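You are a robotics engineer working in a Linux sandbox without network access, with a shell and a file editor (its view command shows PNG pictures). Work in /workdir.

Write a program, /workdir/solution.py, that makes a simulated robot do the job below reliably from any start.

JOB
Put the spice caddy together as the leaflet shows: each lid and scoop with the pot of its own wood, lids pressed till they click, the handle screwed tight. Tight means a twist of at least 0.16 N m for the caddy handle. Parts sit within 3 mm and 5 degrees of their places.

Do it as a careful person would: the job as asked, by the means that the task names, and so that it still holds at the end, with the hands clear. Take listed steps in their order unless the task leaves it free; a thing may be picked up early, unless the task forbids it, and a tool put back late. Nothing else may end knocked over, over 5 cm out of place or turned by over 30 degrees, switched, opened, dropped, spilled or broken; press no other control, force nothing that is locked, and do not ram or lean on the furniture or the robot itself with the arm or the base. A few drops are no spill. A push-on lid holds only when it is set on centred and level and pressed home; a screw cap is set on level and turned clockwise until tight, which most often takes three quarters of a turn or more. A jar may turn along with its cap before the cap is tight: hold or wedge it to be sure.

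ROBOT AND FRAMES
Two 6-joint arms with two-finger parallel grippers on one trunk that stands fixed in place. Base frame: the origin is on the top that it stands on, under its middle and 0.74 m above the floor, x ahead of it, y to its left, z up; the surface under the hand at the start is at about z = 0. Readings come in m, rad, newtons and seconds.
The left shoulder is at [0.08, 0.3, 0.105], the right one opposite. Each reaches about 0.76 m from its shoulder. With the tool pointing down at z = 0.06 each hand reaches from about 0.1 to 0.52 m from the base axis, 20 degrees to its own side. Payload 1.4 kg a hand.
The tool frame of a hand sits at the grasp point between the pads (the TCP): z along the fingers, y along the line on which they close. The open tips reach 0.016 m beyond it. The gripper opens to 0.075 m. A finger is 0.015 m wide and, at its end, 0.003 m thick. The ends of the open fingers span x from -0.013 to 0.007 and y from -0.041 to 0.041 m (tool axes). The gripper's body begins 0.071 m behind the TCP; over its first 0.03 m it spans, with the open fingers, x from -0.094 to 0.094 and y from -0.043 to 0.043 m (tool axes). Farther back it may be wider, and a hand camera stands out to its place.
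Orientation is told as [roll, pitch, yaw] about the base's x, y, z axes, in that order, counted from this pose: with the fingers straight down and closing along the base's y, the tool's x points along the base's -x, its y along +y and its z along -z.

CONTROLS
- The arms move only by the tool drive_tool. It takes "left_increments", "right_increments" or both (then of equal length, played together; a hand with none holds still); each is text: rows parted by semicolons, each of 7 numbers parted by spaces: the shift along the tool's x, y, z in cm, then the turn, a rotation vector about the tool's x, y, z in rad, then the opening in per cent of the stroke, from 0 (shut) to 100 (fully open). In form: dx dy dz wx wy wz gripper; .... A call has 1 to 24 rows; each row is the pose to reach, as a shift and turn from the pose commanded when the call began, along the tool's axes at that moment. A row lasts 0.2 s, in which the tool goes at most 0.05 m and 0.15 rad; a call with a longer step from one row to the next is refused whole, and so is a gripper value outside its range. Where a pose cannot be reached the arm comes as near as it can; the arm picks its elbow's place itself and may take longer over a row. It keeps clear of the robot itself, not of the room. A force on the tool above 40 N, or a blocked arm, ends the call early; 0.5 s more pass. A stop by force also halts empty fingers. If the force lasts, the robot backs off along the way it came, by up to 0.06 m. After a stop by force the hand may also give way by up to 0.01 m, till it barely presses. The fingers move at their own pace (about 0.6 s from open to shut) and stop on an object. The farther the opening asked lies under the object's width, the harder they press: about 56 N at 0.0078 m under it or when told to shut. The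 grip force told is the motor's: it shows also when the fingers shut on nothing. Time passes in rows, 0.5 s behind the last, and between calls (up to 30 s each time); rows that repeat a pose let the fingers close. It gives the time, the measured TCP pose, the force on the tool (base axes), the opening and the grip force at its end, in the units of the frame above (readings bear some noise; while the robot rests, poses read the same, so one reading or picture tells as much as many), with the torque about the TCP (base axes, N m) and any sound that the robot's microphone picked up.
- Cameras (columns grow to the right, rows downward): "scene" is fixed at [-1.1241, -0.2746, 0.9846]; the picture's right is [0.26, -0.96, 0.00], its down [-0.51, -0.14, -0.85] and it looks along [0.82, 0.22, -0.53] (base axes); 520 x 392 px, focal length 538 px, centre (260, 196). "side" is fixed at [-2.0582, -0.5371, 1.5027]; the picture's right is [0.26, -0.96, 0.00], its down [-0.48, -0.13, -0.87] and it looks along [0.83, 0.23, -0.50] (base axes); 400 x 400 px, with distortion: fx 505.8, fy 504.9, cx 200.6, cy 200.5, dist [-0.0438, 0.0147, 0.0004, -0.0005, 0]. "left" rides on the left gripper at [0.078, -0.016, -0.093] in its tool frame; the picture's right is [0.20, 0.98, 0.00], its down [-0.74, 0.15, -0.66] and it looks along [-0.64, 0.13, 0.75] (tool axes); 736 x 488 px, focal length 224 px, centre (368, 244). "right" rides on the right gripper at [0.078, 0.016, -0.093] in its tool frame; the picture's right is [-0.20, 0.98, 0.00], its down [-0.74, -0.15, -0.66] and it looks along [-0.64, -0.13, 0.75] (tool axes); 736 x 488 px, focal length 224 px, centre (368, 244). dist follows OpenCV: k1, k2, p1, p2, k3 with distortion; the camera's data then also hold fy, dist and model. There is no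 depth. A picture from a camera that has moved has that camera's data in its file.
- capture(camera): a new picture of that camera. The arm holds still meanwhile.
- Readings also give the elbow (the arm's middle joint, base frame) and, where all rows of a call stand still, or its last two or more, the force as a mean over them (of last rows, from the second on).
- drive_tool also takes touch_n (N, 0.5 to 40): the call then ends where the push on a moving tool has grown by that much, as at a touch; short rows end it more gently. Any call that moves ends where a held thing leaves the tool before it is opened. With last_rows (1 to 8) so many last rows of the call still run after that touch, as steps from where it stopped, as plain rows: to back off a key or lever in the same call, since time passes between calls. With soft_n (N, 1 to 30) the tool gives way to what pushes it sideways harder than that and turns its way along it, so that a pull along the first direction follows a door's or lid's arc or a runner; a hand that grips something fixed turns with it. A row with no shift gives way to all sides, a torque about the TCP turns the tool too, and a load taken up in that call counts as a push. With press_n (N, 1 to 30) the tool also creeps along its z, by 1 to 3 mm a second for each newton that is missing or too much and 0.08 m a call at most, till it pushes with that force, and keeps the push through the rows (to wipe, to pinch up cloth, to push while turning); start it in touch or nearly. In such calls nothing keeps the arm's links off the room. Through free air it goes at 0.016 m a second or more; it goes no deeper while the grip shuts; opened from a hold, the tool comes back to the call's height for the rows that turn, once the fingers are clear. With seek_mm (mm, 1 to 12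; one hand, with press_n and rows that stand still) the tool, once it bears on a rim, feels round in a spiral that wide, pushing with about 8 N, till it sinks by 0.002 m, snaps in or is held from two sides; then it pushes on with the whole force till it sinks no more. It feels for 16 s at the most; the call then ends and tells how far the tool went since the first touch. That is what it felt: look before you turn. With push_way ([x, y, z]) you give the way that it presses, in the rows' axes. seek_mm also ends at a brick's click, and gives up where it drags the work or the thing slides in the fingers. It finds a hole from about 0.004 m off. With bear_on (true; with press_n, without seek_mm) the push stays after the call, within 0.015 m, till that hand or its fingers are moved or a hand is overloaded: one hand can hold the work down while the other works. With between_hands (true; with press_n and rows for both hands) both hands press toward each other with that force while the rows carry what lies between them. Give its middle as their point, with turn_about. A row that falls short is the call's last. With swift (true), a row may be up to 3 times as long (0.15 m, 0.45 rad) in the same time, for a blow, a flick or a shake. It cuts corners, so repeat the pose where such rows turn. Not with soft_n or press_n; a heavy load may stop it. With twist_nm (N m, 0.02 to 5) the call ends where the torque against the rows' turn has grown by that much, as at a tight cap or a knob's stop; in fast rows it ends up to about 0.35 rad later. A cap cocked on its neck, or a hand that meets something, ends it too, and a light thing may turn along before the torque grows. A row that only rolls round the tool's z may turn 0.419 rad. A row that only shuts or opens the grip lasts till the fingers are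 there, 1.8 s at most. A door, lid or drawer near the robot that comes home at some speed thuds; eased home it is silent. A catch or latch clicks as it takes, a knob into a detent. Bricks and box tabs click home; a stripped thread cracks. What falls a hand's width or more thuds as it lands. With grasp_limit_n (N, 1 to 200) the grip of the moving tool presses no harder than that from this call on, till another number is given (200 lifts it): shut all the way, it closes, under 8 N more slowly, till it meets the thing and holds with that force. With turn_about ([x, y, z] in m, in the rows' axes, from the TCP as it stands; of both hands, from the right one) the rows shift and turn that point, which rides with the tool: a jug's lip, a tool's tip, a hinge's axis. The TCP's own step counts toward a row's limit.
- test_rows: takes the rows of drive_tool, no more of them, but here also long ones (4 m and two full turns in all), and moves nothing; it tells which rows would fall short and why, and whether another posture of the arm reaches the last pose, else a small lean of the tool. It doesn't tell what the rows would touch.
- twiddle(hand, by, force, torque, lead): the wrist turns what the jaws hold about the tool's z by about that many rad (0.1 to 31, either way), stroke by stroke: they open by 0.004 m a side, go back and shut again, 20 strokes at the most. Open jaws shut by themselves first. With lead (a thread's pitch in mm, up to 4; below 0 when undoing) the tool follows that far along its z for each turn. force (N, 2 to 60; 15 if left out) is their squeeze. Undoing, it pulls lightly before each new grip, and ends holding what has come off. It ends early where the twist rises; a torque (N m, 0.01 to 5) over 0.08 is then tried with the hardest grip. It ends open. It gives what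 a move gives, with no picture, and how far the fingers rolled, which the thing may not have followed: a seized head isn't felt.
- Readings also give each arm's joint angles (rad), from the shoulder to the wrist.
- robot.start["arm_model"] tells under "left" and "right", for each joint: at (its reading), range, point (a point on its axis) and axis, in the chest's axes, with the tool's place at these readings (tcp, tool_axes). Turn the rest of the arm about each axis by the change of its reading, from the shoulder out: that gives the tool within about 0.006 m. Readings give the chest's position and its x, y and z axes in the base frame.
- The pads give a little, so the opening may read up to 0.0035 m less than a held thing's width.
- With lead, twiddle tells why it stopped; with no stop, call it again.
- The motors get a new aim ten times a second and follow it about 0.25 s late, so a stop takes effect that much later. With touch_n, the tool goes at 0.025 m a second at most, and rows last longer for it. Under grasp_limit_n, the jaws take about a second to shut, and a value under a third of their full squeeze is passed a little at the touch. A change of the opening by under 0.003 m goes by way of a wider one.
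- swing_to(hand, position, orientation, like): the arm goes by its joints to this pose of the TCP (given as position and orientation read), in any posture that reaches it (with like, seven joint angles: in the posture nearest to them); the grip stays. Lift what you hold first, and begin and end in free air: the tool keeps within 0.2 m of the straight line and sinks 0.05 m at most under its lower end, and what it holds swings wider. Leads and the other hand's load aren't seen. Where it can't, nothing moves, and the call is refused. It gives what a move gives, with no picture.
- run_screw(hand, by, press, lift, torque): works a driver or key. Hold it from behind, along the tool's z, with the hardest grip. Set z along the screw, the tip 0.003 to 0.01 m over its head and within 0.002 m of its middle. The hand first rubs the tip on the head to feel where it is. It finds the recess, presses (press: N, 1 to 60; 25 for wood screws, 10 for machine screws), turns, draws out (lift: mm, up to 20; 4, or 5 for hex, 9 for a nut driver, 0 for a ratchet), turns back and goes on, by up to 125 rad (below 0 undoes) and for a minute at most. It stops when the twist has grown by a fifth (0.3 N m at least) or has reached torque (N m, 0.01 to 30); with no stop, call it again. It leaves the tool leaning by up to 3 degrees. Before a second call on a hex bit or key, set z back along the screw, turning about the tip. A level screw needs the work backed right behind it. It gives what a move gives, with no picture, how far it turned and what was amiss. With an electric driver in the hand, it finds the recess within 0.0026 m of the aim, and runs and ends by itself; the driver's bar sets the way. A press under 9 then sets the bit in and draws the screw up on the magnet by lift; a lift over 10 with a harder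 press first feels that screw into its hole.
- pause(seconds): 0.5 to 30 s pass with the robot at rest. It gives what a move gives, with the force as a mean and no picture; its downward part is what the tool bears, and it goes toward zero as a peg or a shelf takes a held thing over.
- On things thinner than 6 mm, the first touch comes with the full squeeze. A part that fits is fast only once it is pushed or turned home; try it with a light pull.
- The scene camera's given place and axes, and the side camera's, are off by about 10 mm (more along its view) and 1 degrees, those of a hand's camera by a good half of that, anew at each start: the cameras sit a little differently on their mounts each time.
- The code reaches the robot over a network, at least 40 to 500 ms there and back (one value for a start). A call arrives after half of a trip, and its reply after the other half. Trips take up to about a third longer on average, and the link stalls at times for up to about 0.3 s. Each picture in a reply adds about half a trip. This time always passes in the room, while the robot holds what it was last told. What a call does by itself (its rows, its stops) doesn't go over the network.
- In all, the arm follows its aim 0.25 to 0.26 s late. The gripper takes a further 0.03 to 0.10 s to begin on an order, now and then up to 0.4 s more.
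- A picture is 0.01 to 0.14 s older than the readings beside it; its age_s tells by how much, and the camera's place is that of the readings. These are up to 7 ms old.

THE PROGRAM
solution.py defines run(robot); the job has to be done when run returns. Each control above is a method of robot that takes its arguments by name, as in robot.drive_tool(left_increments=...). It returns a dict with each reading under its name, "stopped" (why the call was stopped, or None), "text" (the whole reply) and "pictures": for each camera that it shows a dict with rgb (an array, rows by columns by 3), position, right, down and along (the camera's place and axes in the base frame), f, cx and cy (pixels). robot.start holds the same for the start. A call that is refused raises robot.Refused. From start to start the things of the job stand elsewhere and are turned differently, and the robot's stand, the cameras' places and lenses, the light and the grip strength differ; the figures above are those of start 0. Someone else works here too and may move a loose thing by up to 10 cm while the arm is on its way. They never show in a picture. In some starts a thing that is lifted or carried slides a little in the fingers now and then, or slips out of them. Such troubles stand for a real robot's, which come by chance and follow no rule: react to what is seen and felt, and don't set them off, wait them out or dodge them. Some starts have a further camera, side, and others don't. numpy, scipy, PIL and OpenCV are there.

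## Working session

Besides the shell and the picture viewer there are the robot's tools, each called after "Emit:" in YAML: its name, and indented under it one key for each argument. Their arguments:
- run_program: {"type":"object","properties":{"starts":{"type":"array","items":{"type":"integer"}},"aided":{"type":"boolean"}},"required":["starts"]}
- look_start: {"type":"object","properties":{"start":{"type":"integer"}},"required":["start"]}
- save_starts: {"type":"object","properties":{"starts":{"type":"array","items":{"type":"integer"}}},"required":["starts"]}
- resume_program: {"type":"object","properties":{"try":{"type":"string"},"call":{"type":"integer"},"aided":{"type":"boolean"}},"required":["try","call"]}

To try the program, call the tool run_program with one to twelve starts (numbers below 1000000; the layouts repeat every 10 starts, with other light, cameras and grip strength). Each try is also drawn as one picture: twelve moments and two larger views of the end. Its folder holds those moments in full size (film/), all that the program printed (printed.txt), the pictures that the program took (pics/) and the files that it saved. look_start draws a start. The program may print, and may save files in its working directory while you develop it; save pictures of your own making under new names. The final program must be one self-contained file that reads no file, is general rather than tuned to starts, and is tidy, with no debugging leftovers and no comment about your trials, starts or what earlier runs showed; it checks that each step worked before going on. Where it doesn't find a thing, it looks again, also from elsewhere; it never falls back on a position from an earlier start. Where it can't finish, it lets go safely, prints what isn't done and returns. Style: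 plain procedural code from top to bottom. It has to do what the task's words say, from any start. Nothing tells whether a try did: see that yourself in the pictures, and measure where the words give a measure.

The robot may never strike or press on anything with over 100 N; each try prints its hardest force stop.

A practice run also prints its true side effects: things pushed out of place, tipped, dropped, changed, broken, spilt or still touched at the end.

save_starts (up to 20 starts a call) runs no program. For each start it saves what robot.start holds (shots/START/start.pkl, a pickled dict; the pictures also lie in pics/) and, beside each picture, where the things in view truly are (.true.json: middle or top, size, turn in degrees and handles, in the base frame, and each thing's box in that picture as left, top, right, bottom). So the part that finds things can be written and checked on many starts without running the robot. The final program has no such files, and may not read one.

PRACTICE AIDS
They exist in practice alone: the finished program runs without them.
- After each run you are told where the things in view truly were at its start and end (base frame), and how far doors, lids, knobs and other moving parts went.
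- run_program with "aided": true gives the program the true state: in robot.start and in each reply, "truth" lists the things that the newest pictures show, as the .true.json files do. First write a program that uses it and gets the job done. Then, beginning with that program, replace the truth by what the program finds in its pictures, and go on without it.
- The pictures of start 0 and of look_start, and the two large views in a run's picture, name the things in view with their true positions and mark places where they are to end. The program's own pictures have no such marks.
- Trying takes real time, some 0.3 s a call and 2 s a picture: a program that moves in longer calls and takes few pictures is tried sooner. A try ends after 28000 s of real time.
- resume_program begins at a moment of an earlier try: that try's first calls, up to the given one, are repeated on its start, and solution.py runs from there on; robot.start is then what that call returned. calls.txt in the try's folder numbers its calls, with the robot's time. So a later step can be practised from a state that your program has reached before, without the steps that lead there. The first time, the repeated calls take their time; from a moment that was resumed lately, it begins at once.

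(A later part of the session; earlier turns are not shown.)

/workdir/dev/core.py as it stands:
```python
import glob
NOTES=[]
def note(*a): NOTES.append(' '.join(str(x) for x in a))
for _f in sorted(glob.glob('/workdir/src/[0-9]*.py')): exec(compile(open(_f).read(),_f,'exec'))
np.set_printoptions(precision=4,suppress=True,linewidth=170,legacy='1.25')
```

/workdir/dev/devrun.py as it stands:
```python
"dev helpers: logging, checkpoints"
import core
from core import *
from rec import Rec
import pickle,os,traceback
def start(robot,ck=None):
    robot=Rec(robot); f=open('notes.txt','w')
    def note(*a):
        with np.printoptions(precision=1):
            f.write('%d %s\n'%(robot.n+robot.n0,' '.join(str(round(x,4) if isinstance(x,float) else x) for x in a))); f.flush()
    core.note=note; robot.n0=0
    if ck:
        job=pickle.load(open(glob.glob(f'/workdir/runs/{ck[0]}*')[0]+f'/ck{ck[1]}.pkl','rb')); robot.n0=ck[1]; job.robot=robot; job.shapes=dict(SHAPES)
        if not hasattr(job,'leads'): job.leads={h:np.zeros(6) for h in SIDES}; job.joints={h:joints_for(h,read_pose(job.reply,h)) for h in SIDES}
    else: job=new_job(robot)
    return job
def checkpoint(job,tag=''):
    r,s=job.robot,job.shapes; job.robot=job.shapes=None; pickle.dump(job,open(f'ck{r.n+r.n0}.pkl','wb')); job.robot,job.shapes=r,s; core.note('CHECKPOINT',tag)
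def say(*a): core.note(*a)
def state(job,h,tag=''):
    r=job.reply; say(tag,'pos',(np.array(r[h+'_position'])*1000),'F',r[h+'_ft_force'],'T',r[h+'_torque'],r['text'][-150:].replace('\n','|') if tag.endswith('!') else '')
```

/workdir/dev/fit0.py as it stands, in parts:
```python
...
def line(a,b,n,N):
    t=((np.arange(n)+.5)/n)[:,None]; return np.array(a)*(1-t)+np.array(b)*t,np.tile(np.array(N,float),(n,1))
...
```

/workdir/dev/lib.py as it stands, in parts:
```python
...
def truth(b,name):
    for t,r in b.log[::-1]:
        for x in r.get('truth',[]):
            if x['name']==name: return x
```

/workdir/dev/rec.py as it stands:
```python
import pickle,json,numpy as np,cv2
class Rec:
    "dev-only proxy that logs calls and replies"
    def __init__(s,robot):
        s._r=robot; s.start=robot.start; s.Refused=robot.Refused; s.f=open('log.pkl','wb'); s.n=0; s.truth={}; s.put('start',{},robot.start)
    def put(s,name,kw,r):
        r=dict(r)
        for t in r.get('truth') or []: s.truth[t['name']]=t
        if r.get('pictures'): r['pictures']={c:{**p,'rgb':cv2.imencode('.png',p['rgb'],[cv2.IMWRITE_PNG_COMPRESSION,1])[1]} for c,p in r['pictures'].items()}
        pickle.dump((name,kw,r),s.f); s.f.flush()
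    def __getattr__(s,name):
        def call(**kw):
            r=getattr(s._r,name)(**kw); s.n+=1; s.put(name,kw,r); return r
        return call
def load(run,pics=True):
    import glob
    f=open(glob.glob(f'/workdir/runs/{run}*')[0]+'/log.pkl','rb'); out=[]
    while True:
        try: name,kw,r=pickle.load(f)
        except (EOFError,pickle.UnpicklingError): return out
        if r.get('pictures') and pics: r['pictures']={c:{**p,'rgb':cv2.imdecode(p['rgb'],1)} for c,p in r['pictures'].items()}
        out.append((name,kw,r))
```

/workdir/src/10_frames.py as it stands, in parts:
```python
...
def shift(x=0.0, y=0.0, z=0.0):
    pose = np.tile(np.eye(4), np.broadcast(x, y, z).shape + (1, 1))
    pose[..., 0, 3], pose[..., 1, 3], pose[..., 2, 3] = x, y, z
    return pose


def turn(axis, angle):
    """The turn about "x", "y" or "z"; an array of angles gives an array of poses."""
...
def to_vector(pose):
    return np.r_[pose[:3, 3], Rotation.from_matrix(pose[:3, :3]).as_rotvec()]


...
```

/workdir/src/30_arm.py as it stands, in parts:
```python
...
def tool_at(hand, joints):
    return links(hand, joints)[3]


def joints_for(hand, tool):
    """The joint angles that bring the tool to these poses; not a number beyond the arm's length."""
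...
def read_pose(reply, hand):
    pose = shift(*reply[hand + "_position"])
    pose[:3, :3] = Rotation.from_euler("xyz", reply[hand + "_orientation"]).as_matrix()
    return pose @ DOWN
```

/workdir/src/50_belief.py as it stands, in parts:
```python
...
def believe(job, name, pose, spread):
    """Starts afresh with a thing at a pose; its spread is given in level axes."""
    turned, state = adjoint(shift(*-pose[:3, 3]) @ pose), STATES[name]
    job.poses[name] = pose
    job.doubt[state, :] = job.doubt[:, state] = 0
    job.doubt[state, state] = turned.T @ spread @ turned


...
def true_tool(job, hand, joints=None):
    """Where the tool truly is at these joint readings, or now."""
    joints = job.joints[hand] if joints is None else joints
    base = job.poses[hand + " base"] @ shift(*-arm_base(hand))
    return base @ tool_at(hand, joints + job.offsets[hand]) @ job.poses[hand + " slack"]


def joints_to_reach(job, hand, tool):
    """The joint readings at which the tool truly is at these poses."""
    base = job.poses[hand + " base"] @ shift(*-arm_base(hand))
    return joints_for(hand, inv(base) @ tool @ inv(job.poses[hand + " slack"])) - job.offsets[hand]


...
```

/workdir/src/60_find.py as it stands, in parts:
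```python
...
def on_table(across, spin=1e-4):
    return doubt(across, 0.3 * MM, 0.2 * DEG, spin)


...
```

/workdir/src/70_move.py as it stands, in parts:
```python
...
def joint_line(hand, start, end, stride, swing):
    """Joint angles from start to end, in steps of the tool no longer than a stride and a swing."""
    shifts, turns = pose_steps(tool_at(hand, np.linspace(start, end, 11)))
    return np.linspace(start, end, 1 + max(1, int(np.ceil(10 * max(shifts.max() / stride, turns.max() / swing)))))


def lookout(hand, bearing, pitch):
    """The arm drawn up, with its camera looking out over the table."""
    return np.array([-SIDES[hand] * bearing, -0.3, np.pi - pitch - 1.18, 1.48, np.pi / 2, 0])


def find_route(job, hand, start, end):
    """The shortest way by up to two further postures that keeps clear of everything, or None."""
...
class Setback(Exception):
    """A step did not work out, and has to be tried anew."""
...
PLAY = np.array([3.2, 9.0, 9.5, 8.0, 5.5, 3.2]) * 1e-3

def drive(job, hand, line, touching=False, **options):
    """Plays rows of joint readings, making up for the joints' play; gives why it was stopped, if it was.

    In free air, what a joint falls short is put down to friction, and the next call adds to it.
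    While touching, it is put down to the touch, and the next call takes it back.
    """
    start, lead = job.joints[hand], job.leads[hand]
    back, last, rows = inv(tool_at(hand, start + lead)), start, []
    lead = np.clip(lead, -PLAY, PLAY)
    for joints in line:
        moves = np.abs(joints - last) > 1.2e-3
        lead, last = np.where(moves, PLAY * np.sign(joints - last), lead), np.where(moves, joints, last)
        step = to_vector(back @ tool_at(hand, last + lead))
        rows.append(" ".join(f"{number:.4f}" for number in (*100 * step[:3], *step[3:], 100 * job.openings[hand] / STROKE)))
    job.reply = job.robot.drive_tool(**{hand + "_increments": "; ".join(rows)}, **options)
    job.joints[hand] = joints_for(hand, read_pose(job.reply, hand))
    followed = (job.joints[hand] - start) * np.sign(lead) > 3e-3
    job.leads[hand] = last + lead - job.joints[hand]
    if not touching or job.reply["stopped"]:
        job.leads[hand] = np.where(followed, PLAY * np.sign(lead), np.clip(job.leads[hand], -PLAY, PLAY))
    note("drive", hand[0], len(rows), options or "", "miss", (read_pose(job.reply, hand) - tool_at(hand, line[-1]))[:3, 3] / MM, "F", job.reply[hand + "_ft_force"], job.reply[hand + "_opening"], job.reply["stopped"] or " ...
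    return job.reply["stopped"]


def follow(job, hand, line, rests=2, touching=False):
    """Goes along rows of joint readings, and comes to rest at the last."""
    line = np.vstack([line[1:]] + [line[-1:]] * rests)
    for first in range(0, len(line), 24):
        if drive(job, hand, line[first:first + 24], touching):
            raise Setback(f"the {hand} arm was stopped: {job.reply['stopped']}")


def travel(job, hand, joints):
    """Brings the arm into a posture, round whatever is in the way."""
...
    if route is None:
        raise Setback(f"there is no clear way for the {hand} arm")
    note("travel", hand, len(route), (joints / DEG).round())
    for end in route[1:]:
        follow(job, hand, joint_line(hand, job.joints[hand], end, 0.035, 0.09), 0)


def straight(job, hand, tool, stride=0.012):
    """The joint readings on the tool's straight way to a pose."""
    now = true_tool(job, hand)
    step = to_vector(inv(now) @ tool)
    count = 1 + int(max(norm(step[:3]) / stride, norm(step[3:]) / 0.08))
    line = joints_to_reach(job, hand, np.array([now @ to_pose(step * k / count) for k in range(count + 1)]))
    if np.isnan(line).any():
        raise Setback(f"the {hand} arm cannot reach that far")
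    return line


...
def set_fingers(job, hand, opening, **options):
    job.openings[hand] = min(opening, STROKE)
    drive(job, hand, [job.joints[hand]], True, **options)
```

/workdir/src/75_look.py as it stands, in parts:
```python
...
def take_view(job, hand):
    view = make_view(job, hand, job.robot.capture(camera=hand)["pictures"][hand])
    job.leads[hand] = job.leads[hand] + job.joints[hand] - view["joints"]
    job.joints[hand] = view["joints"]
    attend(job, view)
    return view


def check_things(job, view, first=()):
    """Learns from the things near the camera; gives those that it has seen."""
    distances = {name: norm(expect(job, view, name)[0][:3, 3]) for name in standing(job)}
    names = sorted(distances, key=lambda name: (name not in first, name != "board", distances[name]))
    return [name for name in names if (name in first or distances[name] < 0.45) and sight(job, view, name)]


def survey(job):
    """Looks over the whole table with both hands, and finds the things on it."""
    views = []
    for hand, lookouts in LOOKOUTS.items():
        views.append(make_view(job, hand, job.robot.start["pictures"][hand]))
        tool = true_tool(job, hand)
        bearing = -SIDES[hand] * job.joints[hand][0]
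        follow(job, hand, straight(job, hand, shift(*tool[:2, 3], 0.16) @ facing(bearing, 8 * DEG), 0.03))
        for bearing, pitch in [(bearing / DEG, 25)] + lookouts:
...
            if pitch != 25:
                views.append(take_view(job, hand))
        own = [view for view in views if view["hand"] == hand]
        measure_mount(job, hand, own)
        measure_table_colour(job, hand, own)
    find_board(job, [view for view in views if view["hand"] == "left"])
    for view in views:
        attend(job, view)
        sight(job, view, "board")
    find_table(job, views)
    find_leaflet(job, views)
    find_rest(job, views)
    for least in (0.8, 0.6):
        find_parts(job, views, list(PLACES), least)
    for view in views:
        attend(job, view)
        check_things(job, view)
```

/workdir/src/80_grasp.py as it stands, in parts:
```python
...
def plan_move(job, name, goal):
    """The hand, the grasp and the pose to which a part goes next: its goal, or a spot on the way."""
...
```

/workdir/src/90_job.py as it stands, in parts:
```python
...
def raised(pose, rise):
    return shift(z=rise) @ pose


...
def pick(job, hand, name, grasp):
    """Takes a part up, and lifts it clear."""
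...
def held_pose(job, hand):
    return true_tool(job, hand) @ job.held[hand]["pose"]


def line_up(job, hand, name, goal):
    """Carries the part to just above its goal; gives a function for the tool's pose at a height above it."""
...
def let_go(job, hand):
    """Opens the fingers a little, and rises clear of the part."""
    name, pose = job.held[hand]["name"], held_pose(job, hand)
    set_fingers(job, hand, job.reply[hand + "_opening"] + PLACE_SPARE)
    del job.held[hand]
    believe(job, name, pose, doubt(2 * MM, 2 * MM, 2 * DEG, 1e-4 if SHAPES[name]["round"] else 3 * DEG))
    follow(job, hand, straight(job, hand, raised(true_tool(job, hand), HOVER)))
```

```bash
cd /workdir; cat runs/009_start31/notes.txt | cut -c1-150 | grep -v "drive l [78] "
```

```text
58 drive l 4  miss [ 0.9 -0.2  1.6] F [2.7, -0.8, 2.7] 0.0303 
59    turn 22.5 0.05 [-2.24, 0.76, -0.24] [0.6 1.9 3.2]
60    turn 45.0 0.04 [-1.86, 0.66, -0.09] [1.4 1.5 3.1]
61    truth [([0.349, 0.199, 0.081], 106.0, 0), ([0.357, 0.199, 0.017], -91.0, 0)]
62 drive l 1  miss [ 0.8 -0.8 -1.6] F [-3.0, 0.7, -4.6] 0.0303 
63 drive l 1  miss [0.1 1.  0. ] F [-1.2, -0.2, -1.7] 0.0421 
64 drive l 20  miss [0.2 0.3 0.4] F [-1.9, 0.5, -2.6] 0.0421 
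65 drive l 1  miss [0.2 0.  0.1] F [-2.4, 1.4, 0.1] 0.0298 
66    turn 67.5 0.03 [2.18, -1.08, 3.94] [-0.2  1.9  5.2]
67    turn 90.0 0.02 [1.84, -0.51, 3.67] [0.5 1.7 5.3]
68    turn 112.5 0.05 [-3.28, 1.07, 0.17] [1.1 1.2 5. ]
69    turn 135.0 0.01 [-2.4, 0.55, 0.92] [1.1 0.5 4.6]
70    truth [([0.349, 0.199, 0.081], 17.0, 0), ([0.357, 0.199, 0.017], -91.0, 0)]
71 drive l 1  miss [ 0.1 -1.1 -0.2] F [-4.8, 1.8, -0.1] 0.0298 
72 drive l 1  miss [ 0.2 -0.1  0. ] F [-1.8, -0.1, -1.3] 0.0419 
73 drive l 20  miss [-1.   0.3 -0.9] F [-2.7, 1.6, -1.8] 0.0419 
74 drive l 3  miss [ 0.3 -0.4 -0.1] F [-3.0, 1.4, -1.6] 0.0419 
75 drive l 1  miss [-0.1  0.1  0.1] F [-1.7, 2.4, 0.5] 0.0302 
76    turn 157.5 0.04 [2.17, -2.4, 3.58] [-1.1  1.3  5.1]
77    turn 180.0 0.07 [1.2, -1.43, 3.38] [-0.4  2.   5.1]
78    turn 202.5 0.07 [-3.41, 0.65, 1.06] [0.2 1.5 4.8]
79    turn 225.0 0.07 [-2.07, -0.65, 1.14] [0.7 1.1 4.8]
80    truth [([0.35, 0.199, 0.08], -73.0, 0), ([0.357, 0.199, 0.017], -91.0, 0)]
81 drive l 1  miss [ 0.4 -1.2  0.2] F [0.5, 0.3, 0.7] 0.0302 
82 drive l 1  miss [-0.5  0.5  0.2] F [-0.8, 0.1, -0.8] 0.0423 
83 drive l 20  miss [-0.1  0.1  0.7] F [-0.8, 2.0, -1.8] 0.0423 
84 drive l 1  miss [ 0.1 -0.4  0.2] F [-0.7, 1.3, 0.1] 0.03 
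85    turn 247.5 0.08 [1.25, -1.09, 3.11] [-0.4  0.8  5.7]
86    turn 270.0 0.07 [0.44, -1.01, 3.16] [0.3 1.2 5.4]
87    turn 292.5 0.07 [-3.57, 1.09, 0.42] [0.5 0.6 5.2]
88    turn 315.0 0.07 [-1.86, 0.45, 0.35] [1.3 0.9 5.1]
89    truth [([0.349, 0.199, 0.08], -161.0, 0), ([0.357, 0.199, 0.017], -91.0, 0)]
90 drive l 1  miss [ 0.3 -0.9  0.3] F [-3.5, 0.0, 0.5] 0.03 
91 drive l 1  miss [ 0.2  0.1 -0.5] F [-1.9, 1.2, -1.6] 0.0422 
92 drive l 20  miss [ 0.2  0.7 -0.1] F [-1.5, 2.0, -1.7] 0.0422 
93 drive l 1  miss [ 0.6 -0.6 -0. ] F [-2.3, 1.9, 0.7] 0.03 
94    turn 337.5 0.06 [1.79, -0.58, 3.26] [-0.6  2.4  4.7]
95    turn 360.0 0.05 [2.18, -0.96, 2.89] [0.4 2.4 4.8]
96    turn 382.5 0.08 [-2.29, -0.06, 1.61] [1.4 2.2 4.5]
97    turn 405.0 0.04 [-2.59, 0.03, 1.16] [2.  1.2 4.7]
98    truth [([0.349, 0.198, 0.08], 109.0, 0), ([0.357, 0.198, 0.017], -91.0, 0)]
99 drive l 1  miss [ 0.5 -1.5 -0.1] F [-2.4, -0.5, 0.3] 0.03 
100 drive l 1  miss [-0.3 -0.4  0.1] F [-1.5, 0.0, -0.2] 0.0421 
101 drive l 20  miss [-0.1 -0.4 -0.3] F [-2.3, 1.4, -1.8] 0.0421 
102 drive l 1  miss [ 0.2 -0.2  0.2] F [-1.6, 1.6, 0.1] 0.0303 
103    turn 427.5 0.01 [2.58, -2.35, 4.01] [-0.2  1.9  4.7]
104    turn 450.0 0.05 [1.47, -1.73, 3.24] [0.5 1.9 4.7]
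105    turn 472.5 0.06 [-3.08, -0.23, 0.09] [1.3 1.7 4.6]
106    turn 495.0 0.08 [-1.76, 0.1, 0.23] [1.6 1.2 4.4]
107    truth [([0.35, 0.198, 0.079], 20.0, 0), ([0.357, 0.198, 0.017], -91.0, 0)]
108 drive l 1  miss [ 0.4 -1.2 -0.5] F [-3.4, -0.2, 0.5] 0.0303 
109 drive l 1  miss [ 0.2  0.4 -0. ] F [-1.8, 1.1, -1.0] 0.0419 
110 drive l 20  miss [-0.1  0.4  0.3] F [-1.7, 1.0, -2.2] 0.0419 
111 drive l 1  miss [ 0.4 -0.3  0.3] F [-2.9, 1.8, 0.8] 0.0302 
112    turn 517.5 0.06 [2.1, -1.38, 3.96] [-0.4  1.5  5.7]
113    turn 540.0 0.09 [1.88, -1.32, 3.91] [0.1 1.6 5.6]
114    turn 562.5 0.04 [-2.49, 0.42, 1.36] [1.2 1.5 5.1]
115    turn 585.0 0.07 [-1.96, 0.11, 1.98] [1.3 1.  5.1]
116    truth [([0.349, 0.199, 0.079], -70.0, 0), ([0.357, 0.199, 0.017], -91.0, 0)]
117 drive l 1  miss [ 0.3 -1.3 -0. ] F [-5.0, -0.4, 0.3] 0.0302 
118 drive l 1  miss [ 1.1 -0.2 -0.2] F [-2.6, 0.2, -1.6] 0.0422 
119 drive l 20  miss [ 0.3 -0.5 -0.5] F [-2.0, 1.4, -2.3] 0.0422 
120 drive l 1  miss [0.3 0.6 0.2] F [-0.7, 0.2, 0.0] 0.03 
121    turn 607.5 0.07 [2.86, -1.92, 3.77] [-1.   2.2  4.7]
122    turn 630.0 0.05 [2.0, -1.33, 2.63] [0.2 2.1 4.6]
123    turn 652.5 0.08 [-2.98, 0.13, 0.05] [0.7 1.9 4.2]
124    turn 675.0 0.09 [-2.04, 0.33, 0.34] [1.4 1.5 4.2]
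125    truth [([0.35, 0.199, 0.079], -159.0, 0), ([0.357, 0.199, 0.017], -91.0, 0)]
126 drive l 1  miss [ 0.6 -0.9 -0.7] F [-3.8, -0.4, -0.4] 0.03 
127 drive l 1  miss [ 0.1 -0.   0.1] F [-0.5, 1.3, -1.1] 0.0421 
128 drive l 20  miss [-0.1  0.3  0.6] F [-1.6, 1.9, -1.3] 0.0421 
129 drive l 1  miss [0.5 0.2 0.2] F [-1.5, 1.1, -0.2] 0.0303 
130    turn 697.5 0.04 [1.64, -1.56, 3.84] [-0.8  2.2  5.6]
131    turn 720.0 0.03 [0.53, -1.02, 2.47] [0.2 1.8 5.5]
132    turn 742.5 0.04 [-3.36, 0.48, 1.1] [0.7 1.5 5.2]
133    turn 765.0 0.07 [-3.26, 0.7, 1.05] [1.3 1.1 4.7]
134    truth [([0.349, 0.199, 0.078], 111.0, 0), ([0.357, 0.199, 0.017], -91.0, 0)]
135 drive l 1  miss [ 0.4 -1.3  0.5] F [-4.0, 0.7, 0.0] 0.0303 
136 drive l 1  miss [ 0.4 -0.1 -0.7] F [-2.2, 0.8, -1.3] 0.0423 
137 drive l 20  miss [-0.3 -0.2 -0.1] F [-0.9, 2.4, -1.1] 0.0423 
138 drive l 1  miss [ 0.4 -0.1 -0.1] F [-2.6, 1.5, -0.6] 0.0303 
139    turn 787.5 0.06 [1.6, -1.98, 3.26] [-0.4  1.3  5. ]
140    turn 810.0 0.07 [0.79, -0.8, 3.04] [-0.3  1.3  4.9]
141    turn 832.5 0.04 [-3.9, 0.6, 0.03] [0.4 1.2 4.7]
142    turn 855.0 0.09 [-3.4, 0.87, 0.24] [0.9 0.7 4.5]
143    truth [([0.35, 0.199, 0.078], 22.0, 0), ([0.357, 0.199, 0.017], -91.0, 0)]
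144 drive l 1  miss [-0.2 -0.8 -0.4] F [-3.6, 0.9, 0.3] 0.0303 
145 drive l 1  miss [-0.1 -0.4  0.1] F [-1.3, 1.1, -1.1] 0.042 
146 drive l 20  miss [ 0.4  0.3 -0.1] F [-1.7, 1.5, -1.1] 0.042 
147 drive l 1  miss [0.3 0.2 0.2] F [-0.9, 0.4, -0.5] 0.0299 
148    turn 877.5 0.02 [2.34, -1.49, 3.83] [-0.5  1.8  5.2]
149    turn 900.0 0.1 [1.1, -0.82, 2.77] [-0.2  1.6  5. ]
150    turn 922.5 0.06 [-2.42, 0.06, 0.49] [0.9 1.4 4.6]
151    turn 945.0 0.04 [-2.32, 0.5, 0.82] [1.  1.2 4.6]
152    truth [([0.35, 0.199, 0.078], -67.0, 0), ([0.357, 0.199, 0.017], -91.0, 0)]
153 drive l 1  miss [ 0.7 -0.8 -0.2] F [-3.3, 0.8, -0.1] 0.0299 
154 drive l 1  miss [ 0.7 -0.9  0.1] F [-1.4, 1.6, -1.3] 0.042 
155 drive l 20  miss [ 0.7 -0.   0.4] F [-1.6, 1.4, -0.9] 0.042 
156 drive l 1  miss [-0.1 -0.3 -0.4] F [-2.9, 1.5, -0.4] 0.0302 
157    turn 967.5 0.05 [2.44, -1.08, 3.19] [-0.1  1.3  4.8]
158    turn 990.0 0.06 [2.07, -0.71, 2.76] [0.2 1.3 4.7]
159    turn 1012.5 0.02 [-3.03, 0.95, -0.1] [0.9 1.  4.5]
160    turn 1035.0 0.1 [-2.87, 0.4, 0.67] [1.  0.6 4.4]
161    truth [([0.349, 0.199, 0.078], -157.0, 0), ([0.357, 0.199, 0.017], -91.0, 0)]
162 drive l 1  miss [ 0.3 -1.  -0.3] F [-3.2, 0.2, 0.2] 0.0302 
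163 drive l 1  miss [0.  0.  0.2] F [-1.2, 0.4, -1.3] 0.0421 
164 drive l 20  miss [-1.4 -0.3 -0.1] F [-2.3, 1.9, -0.9] 0.0421 
165 drive l 3  miss [ 2.2 -0.2  0.6] F [2.0, -0.2, 0.1] 0.0421 
166 drive l 3  miss [-2.   0.6 -0.6] F [2.3, -0.6, 0.6] 0.0421 
167 drive l 1  miss [ 0.1 -0.7  0.1] F [1.7, -0.4, 0.5] 0.0301 
167 CHECKPOINT 
167 time_s: 329.7
left_position: [0.3477, 0.1954, 0.1275]
left_orientation: [-0.021, -0.367, 0.536]
left_ft_force: [1.7, -0.4, 0.5]
left_mean force: [1.54, -0.64, 0.56]
left_torque: [0.0, 0.0, 0.0]
left_opening: 0.0301
left_finger_force: 55.5
left_joint angles: [0.389, 0.009, 0.0, 1.798, 1.093, 1.848, 0.888]
left_elbow: [0.0808, 0.2906, 0.3687]
right_position: [0.2278, -0.3635, 0.1923]
right_orientation: [0.002, -0.171, -0.354]
right_ft_force: [-0.1, 0.6, -0.8]
right_mean force: [0.03, 0.07, 0.03]
right_torque: [-0.03, 0.01, 0.01]
right_opening: 0.0751
right_finger_force: 0.0
right_joint angles: [-0.361, -0.298, 0.0, 1.789, 1.478, 1.567, -0.007]
right_elbow: [0.0067, -0.2814, 0.356]
left joints allow a turn about the tool's z of: [3.142, -1.047]
chest position: [-0.0, -0.0002, 0.1051]
chest axes: [[1.0, 0.0, 0.0], [0.0, 1.0, 0.0], [0.0, 0.0, 1.0]]
```

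```bash
cd /workdir; cat > solution.py <<'E'
import sys; sys.path.insert(0,'/workdir/dev')
from devrun import *
def run(robot):
    job=start(robot,('009_start31',167)); h='left'; name='handle'
    axis=job.poses['board']@PLACES[name]
    def about(T,a): return axis@turn('z',a)@inv(axis)@T
    T0=about(true_tool(job,h),-45*DEG); c=(T0@job.held[h]['pose'])[:3,3]-axis[:3,3]; T0=shift(-c[0],-c[1])@T0
    def tz():
        r=job.reply; return r[h+'_torque'][2], r.get(h+'_mean force')[2]
    def tr(): 
        t=job.robot.truth; return [(t[n]['centre'],t[n]['yaw'],t[n]['tilt']) for n in('caddy handle','caddy board') if n in t]
    tot=1035; n=0
    for stroke in range(8):
        for a in np.arange(30,-46,-15):
            follow(job,h,straight(job,h,about(raised(T0,-7*MM),a*DEG)),touching=True); tot+=15
            say('   turn',tot,*tz(),job.reply['text'].split('chest axes')[1][60:])
            if tz()[0]>.13: take_view(job,h); say('   truth',str(tr())); n+=1; checkpoint(job)
            if tz()[0]>.6 or n>7: return
        follow(job,h,straight(job,h,about(T0,-45*DEG)),touching=True,rests=0)
        set_fingers(job,h,42*MM)
        follow(job,h,joints_to_reach(job,h,np.array([about(T0,x*DEG) for x in np.linspace(-45,45,19)])))
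        set_fingers(job,h,0); checkpoint(job)
E
```

```text
(no output)
```

Emit:
resume_program:
  try: "009_start31"
  call: 167
  aided: true

```text
start 31: the program ran to its end; ended at 422 s after 48 calls; force stops 0; side effects: caddy handle is still touched; picture: runs/010_start31/film.png
truly, at the start (base frame, m): caddy board middle [0.357, 0.199, 0.017], turned -91.0 degrees; ash spice pot middle [0.333, 0.426, 0.025], turned 156.0 degrees; ash spice scoop middle [0.17, -0.025, 0.007], turned -119.0 degrees; cherry spice pot middle [0.16, 0.487, 0.025], turned -161.0 degrees; cherry spice scoop middle [0.285, -0.256, 0.007], turned 140.0 degrees; walnut spice pot middle [0.215, 0.631, 0.025], turned 115.0 degrees; walnut spice scoop middle [0.223, 0.132, 0.007], turned 122.0 degrees; ash pot lid middle [0.564, -0.063, 0.016], turned -101.0 degrees; cherry pot lid middle [0.384, 0.013, 0.016], turned 116.0 degrees; walnut pot lid middle [0.488, -0.27, 0.016], turned -142.0 degrees; caddy handle middle [0.385, 0.544, 0.056], turned -165.0 degrees; leaflet middle [0.571, 0.304, 0.133], turned -92.0 degrees; oiled scoop middle [0.341, -0.543, 0.024], turned 0.0 degrees; scoop rest middle [0.266, -0.08, 0.007], turned -90.0 degrees; oiled scoop middle [0.341, -0.634, 0.024], turned 0.0 degrees; oiled scoop rest middle [0.336, -0.635, 0.007], turned -90.0 degrees
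truly, at the end (base frame, m): caddy board middle [0.362, 0.198, 0.017], turned -104.0 degrees; ash spice pot middle [0.333, 0.426, 0.025], turned 156.0 degrees; ash spice scoop middle [0.17, -0.025, 0.007], turned -119.0 degrees; cherry spice pot middle [0.16, 0.487, 0.025], turned -161.0 degrees; cherry spice scoop middle [0.285, -0.256, 0.007], turned 140.0 degrees; walnut spice pot middle [0.215, 0.631, 0.025], turned 115.0 degrees; walnut spice scoop middle [0.223, 0.132, 0.007], turned 122.0 degrees; ash pot lid middle [0.564, -0.063, 0.016], turned -101.0 degrees; cherry pot lid middle [0.384, 0.013, 0.016], turned 116.0 degrees; walnut pot lid middle [0.488, -0.27, 0.016], turned -142.0 degrees; caddy handle middle [0.354, 0.2, 0.076], turned 136.0 degrees; leaflet middle [0.571, 0.304, 0.133], turned -92.0 degrees; oiled spoon middle [0.158, -0.531, 0.02], turned 0.0 degrees; oiled scoop middle [0.341, -0.543, 0.024], turned 0.0 degrees; oiled spoon middle [0.158, -0.6, 0.02], turned 0.0 degrees; scoop rest middle [0.266, -0.08, 0.007], turned -90.0 degrees
```

```bash
cd /workdir; cat runs/010_start31/notes.txt | cut -c1-150 | grep -v "drive l " | tail -n 32
```

```text
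178    turn 1140 0.01 5.13 
179    turn 1155 0.04 4.95 
180    turn 1170 0.05 5.86 
181    turn 1185 0.12 5.21 
182    turn 1200 0.04 1.92 
183    turn 1215 0.1 2.74 
187 CHECKPOINT 
188    turn 1230 0.01 5.02 
189    turn 1245 0.11 4.55 
190    turn 1260 0.09 6.96 
191    turn 1275 0.07 6.92 
192    turn 1290 0.07 1.74 
193    turn 1305 0.1 1.96 
197 CHECKPOINT 
198    turn 1320 0.04 5.45 
199    turn 1335 0.07 4.89 
200    turn 1350 0.07 7.01 
201    turn 1365 0.08 5.72 
202    turn 1380 0.04 3.48 
203    turn 1395 0.02 2.53 
207 CHECKPOINT 
208    turn 1410 0.04 5.34 
209    turn 1425 0.08 4.97 
210    turn 1440 0.21 6.63 
211    truth [([0.351, 0.199, 0.076], 162.0, 0), ([0.358, 0.199, 0.017], -92.0, 0)]
211 CHECKPOINT 
212    turn 1455 0.43 7.33 
213    truth [([0.351, 0.199, 0.076], 149.0, 0), ([0.358, 0.199, 0.017], -92.0, 0)]
213 CHECKPOINT 
214    turn 1470 0.65 2.07 
215    truth [([0.354, 0.2, 0.076], 136.0, 0), ([0.362, 0.198, 0.017], -104.0, 0)]
215 CHECKPOINT 
```

```bash
cd /workdir; python - <<'E'
p='src/70_move.py'; t=open(p).read()
i=t.index('def drive('); j=t.index('def straight(')
t=t[:i]+'''def drive(job, hand, line, touching=False, **options):
    """Plays rows of joint readings, making up for the joints' play; gives why it was stopped, if it was.

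    In free air, what a joint falls short is put down to friction, and the next call adds to it.
    While touching, it is put down to the touch, and the next call takes it back.
    """
    start = last = job.joints[hand]
    orders, lead = [start + job.leads[hand]], np.clip(job.leads[hand], -PLAY, PLAY)
    for joints in line:
        moves = np.abs(joints - last) > 1.2e-3
        lead, last = np.where(moves, PLAY * np.sign(joints - last), lead), np.where(moves, joints, last)
        orders += list(joint_line(hand, orders[-1], last + lead, 0.045, 0.14)[1:])
    poses, per_cent = tool_at(hand, orders), 100 * job.openings[hand] / STROKE
    for first in range(0, len(poses) - 1, 24):
        steps = [to_vector(inv(poses[first]) @ pose) for pose in poses[first + 1:first + 25]]
        rows = [" ".join(f"{number:.4f}" for number in (*100 * step[:3], *step[3:], per_cent)) for step in steps]
        job.reply = job.robot.drive_tool(**{hand + "_increments": "; ".join(rows)}, **options)
        if job.reply["stopped"]:
            break
    job.joints[hand] = joints_for(hand, read_pose(job.reply, hand))
    job.leads[hand] = orders[-1] - job.joints[hand]
    if not touching or job.reply["stopped"]:
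        followed = (job.joints[hand] - start) * np.sign(lead) > 3e-3
        job.leads[hand] = np.where(followed, PLAY * np.sign(lead), np.clip(job.leads[hand], -PLAY, PLAY))
    note("drive", hand[0], len(poses) - 1, options or "", "miss", (read_pose(job.reply, hand) - tool_at(hand, line[-1]))[:3, 3] / MM, "F", job.reply[hand + "_ft_force"], job.reply[hand + "_opening"], job.reply["stopped"] or "", {k: v for k, v in job.reply.items() if not k.startswith(("left", "right", "chest", "te", "time", "stopped", "pictures", "truth"))} or "")
    return job.reply["stopped"]


def follow(job, hand, line, rests=2, touching=False):
    """Goes along rows of joint readings, and comes to rest at the last."""
    if drive(job, hand, np.vstack([line] + [line[-1:]] * rests), touching):
        raise Setback(f"the {hand} arm was stopped: {job.reply['stopped']}")


def travel(job, hand, joints):
    """Brings the arm into a posture, round whatever is in the way."""
    route = find_route(job, hand, job.joints[hand], joints)
    if route is None:
        raise Setback(f"there is no clear way for the {hand} arm")
    note("travel", hand, len(route), (joints / DEG).round())
    follow(job, hand, np.vstack([joint_line(hand, a, b, 0.035, 0.12) for a, b in zip(route, route[1:])])[1:])


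'''+t[j:]
t=t.replace("for k in range(count + 1)]))","for k in range(1, count + 1)]))")
open(p,'w').write(t)
p='src/75_look.py'; t=open(p).read()
t=t.replace("follow(job, hand, joint_line(hand, job.joints[hand], lookout(hand, bearing * DEG, pitch * DEG), 0.035, 0.09), 1)","follow(job, hand, [lookout(hand, bearing * DEG, pitch * DEG)], 1)")
open(p,'w').write(t)
p='src/70_move.py'; t=open(p).read()
t=t.replace("np.vstack([line] + [line[-1:]] * rests)","[*line] + [line[-1]] * rests")
open(p,'w').write(t)
E
cat > solution.py <<'E'
import sys; sys.path.insert(0,'/workdir/dev')
from devrun import *
def run(robot):
    job=start(robot,('010_start31',213)); h='left'
    set_fingers(job,h,45*MM); del job.held[h]; believe(job,'handle',job.poses['board']@PLACES['handle'],on_table(.5*MM)); job.fitted.append('handle')
    follow(job,h,straight(job,h,raised(true_tool(job,h),30*MM)))
    def tr(n):
        from data import NAMES
        t={NAMES.get(k):v for k,v in job.robot.truth.items()}; b=t['board']
        return ((inv(shift(*b['centre'][:2])@turn('z',b['yaw']*DEG))@shift(*t[n]['centre']))[:3,3]*1000,t[n]['yaw']-b['yaw'],t[n]['tilt'])
    for name in list(PLACES)[1:5]:
        while True:
            goal=job.poses['board']@PLACES[name]; h,g,P=plan_move(job,name,goal)
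            pick(job,h,name,g); checkpoint(job,'picked')
            seat=line_up(job,h,name,None if P is goal else P); checkpoint(job,'lined')
            T=seat@inv(job.held[h]['pose'])
            follow(job,h,straight(job,h,raised(T,-3*MM),.003),touching=True); say('  down',to_vector(inv(seat)@held_pose(job,h))*1000)
            if 'lid' in name and P is goal:
                checkpoint(job,'down')
                for d in (6,10,14,18,22,26):
                    follow(job,h,straight(job,h,raised(T,-d*MM)),touching=True); say('  press',d,to_vector(inv(seat)@held_pose(job,h))*1000,job.reply['text'].split('chest axes')[1][60:])
            follow(job,h,straight(job,h,T),touching=True)
            let_go(job,h); v=take_view(job,h); say(check_things(job,v,['board',name]),to_vector(inv(seat)@job.poses[name])*1000,'truth',*tr(name))
            if P is goal: job.fitted.append(name); checkpoint(job,'placed '+name); break
E
```

```text
(no output)
```

Emit:
resume_program:
  try: "010_start31"
  call: 213
  aided: true

```text
start 31: the program crashed; ended at 625 s after 126 calls; force stops 0; side effects: none; picture: runs/011_start31/film.png
truly, at the start (base frame, m): caddy board middle [0.357, 0.199, 0.017], turned -91.0 degrees; ash spice pot middle [0.333, 0.426, 0.025], turned 156.0 degrees; ash spice scoop middle [0.17, -0.025, 0.007], turned -119.0 degrees; cherry spice pot middle [0.16, 0.487, 0.025], turned -161.0 degrees; cherry spice scoop middle [0.285, -0.256, 0.007], turned 140.0 degrees; walnut spice pot middle [0.215, 0.631, 0.025], turned 115.0 degrees; walnut spice scoop middle [0.223, 0.132, 0.007], turned 122.0 degrees; ash pot lid middle [0.564, -0.063, 0.016], turned -101.0 degrees; cherry pot lid middle [0.384, 0.013, 0.016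], turned 116.0 degrees; walnut pot lid middle [0.488, -0.27, 0.016], turned -142.0 degrees; caddy handle middle [0.385, 0.544, 0.056], turned -165.0 degrees; leaflet middle [0.571, 0.304, 0.133], turned -92.0 degrees; oiled scoop middle [0.341, -0.543, 0.024], turned 0.0 degrees; scoop rest middle [0.266, -0.08, 0.007], turned -90.0 degrees; oiled scoop middle [0.341, -0.634, 0.024], turned 0.0 degrees; oiled scoop rest middle [0.336, -0.635, 0.007], turned -90.0 degrees
truly, at the end (base frame, m): caddy board middle [0.358, 0.2, 0.017], turned -92.0 degrees; ash spice pot middle [0.407, 0.279, 0.036], turned 125.0 degrees; ash spice scoop middle [0.17, -0.025, 0.007], turned -119.0 degrees; cherry spice pot middle [0.404, 0.198, 0.041], turned 164.0 degrees; cherry spice scoop middle [0.285, -0.256, 0.007], turned 140.0 degrees; walnut spice pot middle [0.402, 0.119, 0.042], turned 26.0 degrees; walnut spice scoop middle [0.223, 0.132, 0.007], turned 122.0 degrees; ash pot lid middle [0.564, -0.063, 0.016], turned -101.0 degrees; cherry pot lid middle [0.384, 0.013, 0.016], turned 116.0 degrees; walnut pot lid middle [0.488, -0.27, 0.016], turned -142.0 degrees; caddy handle middle [0.351, 0.2, 0.076], turned 149.0 degrees; scoop rest middle [0.266, -0.08, 0.007], turned -90.0 degrees; leaflet middle [0.571, 0.304, 0.133], turned -92.0 degrees
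Traceback (most recent call last):
  File "solution.py", line 14, in run
    pick(job,h,name,g); checkpoint(job,'picked')
    ~~~~^^^^^^^^^^^^^^
  File "/workdir/src/90_job.py", line 30, in pick
    raise Setback(f"the {name} is not where it was")
core.Setback: the ash lid is not where it was
```

```bash
cd /workdir; cat runs/011_start31/notes.txt | cut -c1-150 | sed 's/ walnut / w/g'
```

```text
214 drive l 1  miss [ 0.4  1.1 -2. ] F [1.4, -0.1, 1.2] 0.045  
215 drive l 5  miss [ 0.4 -0.5 -1.1] F [-2.2, 0.6, -1.3] 0.045  
215 plan ash pot left 3 direct 0.2 0.2 0.2 0.0
215 travel left 4 [-25.  15.  96.  68.  92.   6.]
216 drive l 15  miss [ 0.7 -0.7  2.5] F [0.3, 0.6, 1.1] 0.0752  
218 drive l 5  miss [-1.5 -0.2 -0.8] F [1.0, -0.5, 0.9] 0.0752  
219 drive l 3  miss [-0.8 -0.3 -0.4] F [-2.8, -0.6, -0.9] 0.0752  
221 drive l 3  miss [1.  0.9 0.5] F [0.1, 0.4, 0.1] 0.0752  
222 drive l 3  miss [-1.6 -1.  -1.1] F [-3.1, -1.3, -0.4] 0.0752  
223 drive l 3  miss [ 1.6  0.7 -1.4] F [2.7, -0.3, -0.8] 0.0752  
224 drive l 3  miss [-3.3 -0.6  0.7] F [0.6, 1.0, -0.6] 0.0752  
225 drive l 1  miss [ 0.  -0.1 -0. ] F [2.3, -1.2, 0.5] 0.0544  
225 gripped ash pot 0.0544 0.056 54.6
226 drive l 6  miss [ 1.8  0.6 -1.7] F [0.0, 0.0, -1.4] 0.0544  
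226 CHECKPOINT picked
226 travel left 2 [ 4. 25. 82. 72. 91.  3.]
227 drive l 8  miss [-0.9 -0.7  1.9] F [-3.5, -0.3, -1.5] 0.0544  
228 held 0.98 123 [-0.4  0.6  0.3 -0.3 -0.1  0.2]
228 line up ['board', 'handle', 'leaflet', 'ash lid'] [-0.9  0.1 23.  -0.2 -0.2  0.7]
229 drive l 4  miss [2.4 0.4 0. ] F [1.2, -0.1, 1.2] 0.0544  
230 drive l 3  miss [-1.9  0.2  0.2] F [0.9, 0.0, 0.6] 0.0544  
231 drive l 3  miss [ 0.9 -0.4 -0.3] F [1.6, 0.4, -0.3] 0.0544  
232 drive l 3  miss [-0.7  0.8 -0.5] F [1.2, 0.1, -1.0] 0.0544  
233 held 0.89 112 [-1.  -0.8  0.6 -0.4  0.7 -0.6]
233 line up ['board', 'handle', 'leaflet', 'ash lid'] [-1.8 -1.5 -0.2 -0.5  0.9 -0.6]
234 drive l 3  miss [ 1.7 -0.6 -1.2] F [2.8, -0.2, -0.4] 0.0544  
235 drive l 3  miss [-0.3 -0.7 -0.9] F [3.7, 0.4, 0.0] 0.0544  
236 drive l 3  miss [-1.5 -0.4  0.7] F [-1.1, 0.1, -1.3] 0.0544  
237 drive l 3  miss [ 2.6 -0.4 -0.4] F [-0.7, -0.6, -0.2] 0.0544  
238 held 0.93 117 [ 0.9  0.8 -0.5  0.4 -0.7  0. ]
238 line up ['board', 'handle', 'leaflet'] [ 3.2  1.1 -0.5  0.7 -1.1  0.1]
239 drive l 3  miss [-2.4 -0.1  3.4] F [-3.0, 0.1, -1.3] 0.0544  
240 drive l 3  miss [ 2.  -0.6 -0.4] F [-3.4, 0.0, -1.0] 0.0544  
241 drive l 3  miss [-2.9 -0.2 -2.2] F [2.6, -0.2, -0.7] 0.0544  
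242 drive l 3  miss [ 1.4  0.1 -1.1] F [-0.3, 0.3, -3.0] 0.0544  
243 held 0.9 114 [-0.  -0.  -0.  -0.   0.  -0.1]
243 line up ['board', 'handle', 'leaflet', 'ash lid'] [ 1.2  0.6 -1.8  0.2 -0.2 -0.2]
244 drive l 3  miss [-0.  -0.2  2. ] F [-0.4, -0.7, -2.2] 0.0544  
245 drive l 3  miss [ 0.9  0.2 -2.1] F [1.9, 0.4, 0.6] 0.0544  
246 drive l 3  miss [-2.4 -0.5 -0.1] F [-0.4, -0.3, -3.0] 0.0544  
247 drive l 3  miss [2.8 0.6 1.4] F [-1.2, -0.1, -0.9] 0.0544  
248 held 0.93 117 [ 0.  0. -0.  0. -0. -0.]
248 line up ['board', 'handle', 'leaflet', 'ash lid'] [ 2.5  2.4  1.7  0.4 -0.6  0.2]
249 drive l 3  miss [-0.8 -0.4  0.6] F [-0.6, -0.5, 0.6] 0.0544  
250 drive l 3  miss [-0.2  1.  -1.4] F [1.2, 0.0, 0.4] 0.0544  
251 drive l 3  miss [-1.7 -0.5  0.6] F [-1.0, 0.1, -1.4] 0.0544  
252 drive l 3  miss [ 1.3  0.3 -0.3] F [0.4, 0.0, 0.0] 0.0544  
252 CHECKPOINT lined
253 drive l 7  miss [ 0.  -0.6  2. ] F [0.7, -0.2, 3.2] 0.0544  
253   down [ 0.5 -0.3 -1.   3.5 -5.7 -2.3]
254 drive l 3  miss [-1.   0.4  0.8] F [-3.4, -0.5, -0.6] 0.0544  
255 drive l 1  miss [ 0.2 -0.7  1.1] F [-2.6, -0.4, -0.4] 0.0621  
256 drive l 6  miss [-1.2  0.6 -0.5] F [-0.8, 0.7, -1.7] 0.0621  
257 ['board', 'ash pot', 'handle', 'leaflet', 'cherry lid', 'ash lid'] [-0.8  0.4 -0.   1.2  1.6  1.7] truth [-80.7  46.2  36. ] 217.0 0
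257 CHECKPOINT placed ash pot
257 plan cherry pot left 3 direct 1.5 1.5 0.1 1.4
257 travel left 2 [-62.  -4. 116.  66.  92.  -0.]
258 drive l 14  miss [ 1.7  0.2 -0. ] F [0.9, 0.9, 0.7] 0.0712  
260 drive l 5  miss [-0.6 -0.5  0.6] F [0.1, -0.3, 1.3] 0.0712  
262 drive l 4  miss [ 0.7  0.5 -0.5] F [-0.3, 0.0, 0.9] 0.0712  
263 drive l 1  miss [-0.5  0.3 -0. ] F [-0.2, 0.0, 1.6] 0.0495  
263 gripped cherry pot 0.0495 0.051 54.7
264 drive l 6  miss [-0.2 -1.2 -0.3] F [0.3, 0.3, -1.5] 0.0495  
264 CHECKPOINT picked
264 travel left 3 [12. 26. 82. 71. 91. 42.]
265 drive l 24  miss [ 1.5 -1.4 -0.3] F [3.4, 0.0, 0.9] 0.0495  
266 held 0.9 115 [-0.2  0.1  0.  -0.1 -0.1 -0. ]
266 line up ['board', 'handle', 'leaflet'] [ 1.4  0.4 20.  -0.2 -0.1 -0.1]
267 drive l 4  miss [-0.2  1.8 -1.5] F [0.8, 0.1, 0.2] 0.0495  
268 drive l 3  miss [-2.2  1.   1.4] F [-2.3, 0.3, -0.2] 0.0495  
269 drive l 3  miss [ 2.5 -0.8  1.3] F [-1.0, 0.8, -0.5] 0.0495  
270 drive l 3  miss [-1.6 -0.   0.4] F [-1.5, 0.1, -0.7] 0.0495  
271 held 0.84 111 [-0.  -4.   2.5 -0.8 -0.3 -0.1]
271 line up ['board', 'handle', 'leaflet'] [-1.5 -3.8  3.1 -1.   0.1  0.2]
272 drive l 3  miss [ 0.9 -0.3 -1.4] F [1.4, -0.2, 1.5] 0.0495  
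273 drive l 3  miss [-2.2  0.5  1.2] F [-2.9, 1.6, -0.8] 0.0495  
274 drive l 3  miss [ 2.6 -0.3  0.2] F [-0.2, -0.3, 1.0] 0.0495  
275 drive l 3  miss [-1.4  0.6 -1. ] F [0.0, -0.1, 0.6] 0.0495  
276 held 0.77 104 [ 0.2 -2.1  1.5 -0.9 -0.1  0.1]
276 line up ['board', 'handle', 'leaflet'] [-1.2 -3.3  0.9 -1.3  0.2  0. ]
277 drive l 3  miss [-0.9 -0.1  0.5] F [2.5, 0.6, 0.9] 0.0495  
278 drive l 3  miss [-0.8  0.1  0.4] F [0.7, -0.5, -0.1] 0.0495  
279 drive l 3  miss [-0.8 -0.2  0.3] F [1.3, -0.1, 0.5] 0.0495  
280 drive l 3  miss [0.  1.2 0.3] F [3.1, -1.6, 1.7] 0.0495  
281 held 0.68 98 [ 0.  -3.3  2.2 -1.3 -0.1  0.2]
281 line up ['board', 'handle', 'leaflet'] [-1.  -3.9  2.3 -1.4  0.2  0.1]
282 drive l 3  miss [-2.6 -2.6  2.1] F [2.2, -0.6, 3.3] 0.0495  
283 drive l 3  miss [1.  0.4 2. ] F [-4.0, 0.1, 1.4] 0.0495  
284 drive l 3  miss [ 0.7 -1.   1.5] F [1.0, -0.5, 5.9] 0.0495  
285 drive l 3  miss [1.1 0.2 1.6] F [0.9, -0.2, 7.5] 0.0495  
286 held 0.71 101 [-0.1  2.7 -1.7  1.   0.2 -0.8]
286 line up ['board', 'handle', 'leaflet'] [ 1.4  2.9  0.5  1.1 -0.2 -0.7]
287 drive l 3  miss [2.1 1.3 0.8] F [0.1, -1.1, 5.3] 0.0495  
288 drive l 3  miss [2.  1.  0.7] F [0.8, 0.9, 6.7] 0.0495  
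289 drive l 3  miss [ 1.4 -0.9  0.5] F [1.1, -0.3, 7.5] 0.0495  
290 drive l 3  miss [1.8 0.4 0.7] F [2.1, -0.6, 7.6] 0.0495  
290 CHECKPOINT lined
291 drive l 8  miss [ 1.2 -1.  14.6] F [2.0, -0.9, 15.0] 0.0495  
291   down [  2.1  -0.1  11.5   5.  -19.6  -1.4]
292 drive l 3  miss [ 1.  -0.9 11.7] F [1.9, -0.7, 14.9] 0.0495  
293 drive l 1  miss [ -2.9   1.  -13.1] F [0.0, -0.2, 0.0] 0.0576  
294 drive l 6  miss [ -2.6   0.6 -11.9] F [-0.4, 0.5, -1.6] 0.0576  
295 ['board', 'handle', 'leaflet'] [  1.9  -0.1  11.6   6.8 -18.3  -2.3] truth [ 0.5 44.  42. ] 255.0 19
295 CHECKPOINT placed cherry pot
295 plan wpot left 4 direct 0.3 0.3 0.1 0.2
295 travel left 4 [-65.  20.  88.  61.  91.  -4.]
296 drive l 23  miss [0.4 1.3 4.9] F [0.7, -0.4, 0.2] 0.0657  
298 drive l 6  miss [ 0.4  0.6 -0.3] F [-0.7, 0.7, 1.8] 0.0657  
300 drive l 3  miss [-0.2 -1.  -0.4] F [-0.6, 0.7, 1.0] 0.0657  
301 drive l 3  miss [0.8 1.1 0.3] F [-2.3, -3.7, -0.5] 0.0657  
302 drive l 3  miss [ 0.4  0.1 -0.7] F [1.0, 2.1, 0.3] 0.0657  
303 drive l 1  miss [-0.2 -0.9 -0.9] F [1.4, 1.4, 0.4] 0.0444  
303 gripped wpot 0.0444 0.046 54.8
304 drive l 6  miss [-0.1 -2.9 -1.8] F [-0.5, 0.5, -2.3] 0.0444  
304 CHECKPOINT picked
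304 travel left 4 [29. 25. 82. 62. 90. -2.]
306 drive l 26  miss [-1.8 -0.3 -3.1] F [3.2, -1.0, 1.3] 0.0444  
307 held 0.99 122 [ 0.4 -0.2  0.4 -0.   0.1 -0. ]
307 line up ['board', 'handle', 'cherry lid'] [ 0.5 -3.  17.8 -0.4  0.1 -0.5]
308 drive l 4  miss [-1.2  2.4 -1.1] F [0.5, -0.6, 1.6] 0.0443  
309 drive l 3  miss [-0.8  1.5  0. ] F [-2.4, 1.1, -1.5] 0.0442  
310 drive l 3  miss [ 1.5 -1.9  1. ] F [-3.0, 1.2, -1.7] 0.0442  
311 drive l 3  miss [ 0.5  0.6 -2.4] F [2.2, -0.8, 0.8] 0.0442  
312 held 0.84 105 [-1.  -3.8  1.6 -1.3  0.6 -0. ]
312 line up ['board', 'handle', 'cherry lid'] [-1.  -3.4 -0.9 -1.1  0.7  0.2]
313 drive l 3  miss [-1.5 -0.  -0.8] F [2.3, -0.6, 1.1] 0.0442  
314 drive l 3  miss [1.5 0.2 0.2] F [3.1, -1.5, 1.1] 0.0442  
315 drive l 3  miss [-1.6  0.5  0.2] F [2.1, -0.4, -0.4] 0.0442  
316 drive l 3  miss [1.8 0.3 0.5] F [1.3, -1.2, -0.1] 0.0442  
317 held 0.91 111 [ 1.   3.6 -1.4  1.3 -0.7 -0.1]
317 line up ['board', 'handle', 'cherry pot', 'cherry lid', 'rest'] [ 0.8  5.6 -0.8  1.8 -1.  -0.2]
318 drive l 3  miss [-0.3 -0.2  3.7] F [-1.4, 1.5, -0.7] 0.0442  
319 drive l 3  miss [ 0.3  0.1 -0.7] F [-2.2, 2.5, -1.0] 0.0442  
320 drive l 3  miss [ 0.2 -0.8 -0.4] F [2.4, -0.6, 0.2] 0.0442  
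321 drive l 3  miss [-0.3 -0.4 -1.2] F [2.0, -0.8, 0.4] 0.0442  
322 held 0.79 101 [-0.6 -4.9  2.1 -1.7  0.1 -0.2]
322 line up ['board', 'handle', 'cherry pot', 'cherry lid'] [-1.6 -4.6  1.3 -1.9  0.2  0.2]
323 drive l 3  miss [ 0.3 -0.5 -0.2] F [4.3, -2.6, -0.2] 0.0443  
324 drive l 3  miss [-2.5  0.7 -0.6] F [0.7, -0.8, -0.7] 0.0443  
325 drive l 3  miss [ 2.8 -0.3  1.1] F [-0.2, 0.2, -1.2] 0.0443  
326 drive l 3  miss [-2.3  0.7 -1.4] F [4.0, -2.3, 1.2] 0.0443  
327 held 0.81 103 [-0.1 -0.7  0.3 -0.2  0.1 -0.2]
327 line up ['board', 'handle', 'cherry pot', 'cherry lid'] [-1.  -3.4 -1.2 -0.5  0.4 -0.2]
328 drive l 3  miss [ 1.1 -0.9  1.5] F [-0.6, 0.0, -1.4] 0.0445  
329 drive l 3  miss [ 0.3 -0.8 -0.3] F [2.7, -0.6, 0.5] 0.0444  
330 drive l 3  miss [-0.7  0.7 -0.9] F [-0.7, 0.4, -0.7] 0.0444  
331 drive l 3  miss [-0.6  0.5  0.1] F [-1.6, 1.2, -1.9] 0.0443  
331 CHECKPOINT lined
332 drive l 8  miss [ 1.2 -1.9 12.4] F [1.2, -1.6, 7.9] 0.0442  
332   down [ 2.2  1.7  9.3 12.8 -9.4 -2.6]
333 drive l 3  miss [ 2.  -0.9  9.7] F [1.3, -1.1, 6.5] 0.0442  
334 drive l 1  miss [ 1.1  0.2 -0.8] F [1.7, -1.7, 0.6] 0.052  
335 drive l 6  miss [-0.1  0.5  0.2] F [-0.3, -0.4, -0.9] 0.052  
336 ['board', 'handle', 'cherry pot', 'cherry lid'] [ 1.2  2.4  9.6 13.7 -9.9  1.4] truth [79.4 46.8 42. ] 118.0 19
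336 CHECKPOINT placed wpot
336 plan ash lid right 6 [0.1 0.1] 5.4 4.8 0.8 0.2
336 travel left 2 [-50. -17. 102.  85.  90.   0.]
337 drive l 19  miss [ 0.  -1.5 -0.6] F [1.8, 1.0, 1.6] 0.052  
337 travel right 2 [24. 53. 42. 57. 87. -7.]
338 drive r 19  miss [1.9 3.8 6.7] F [2.4, 1.6, 2.7] 0.0378  
```

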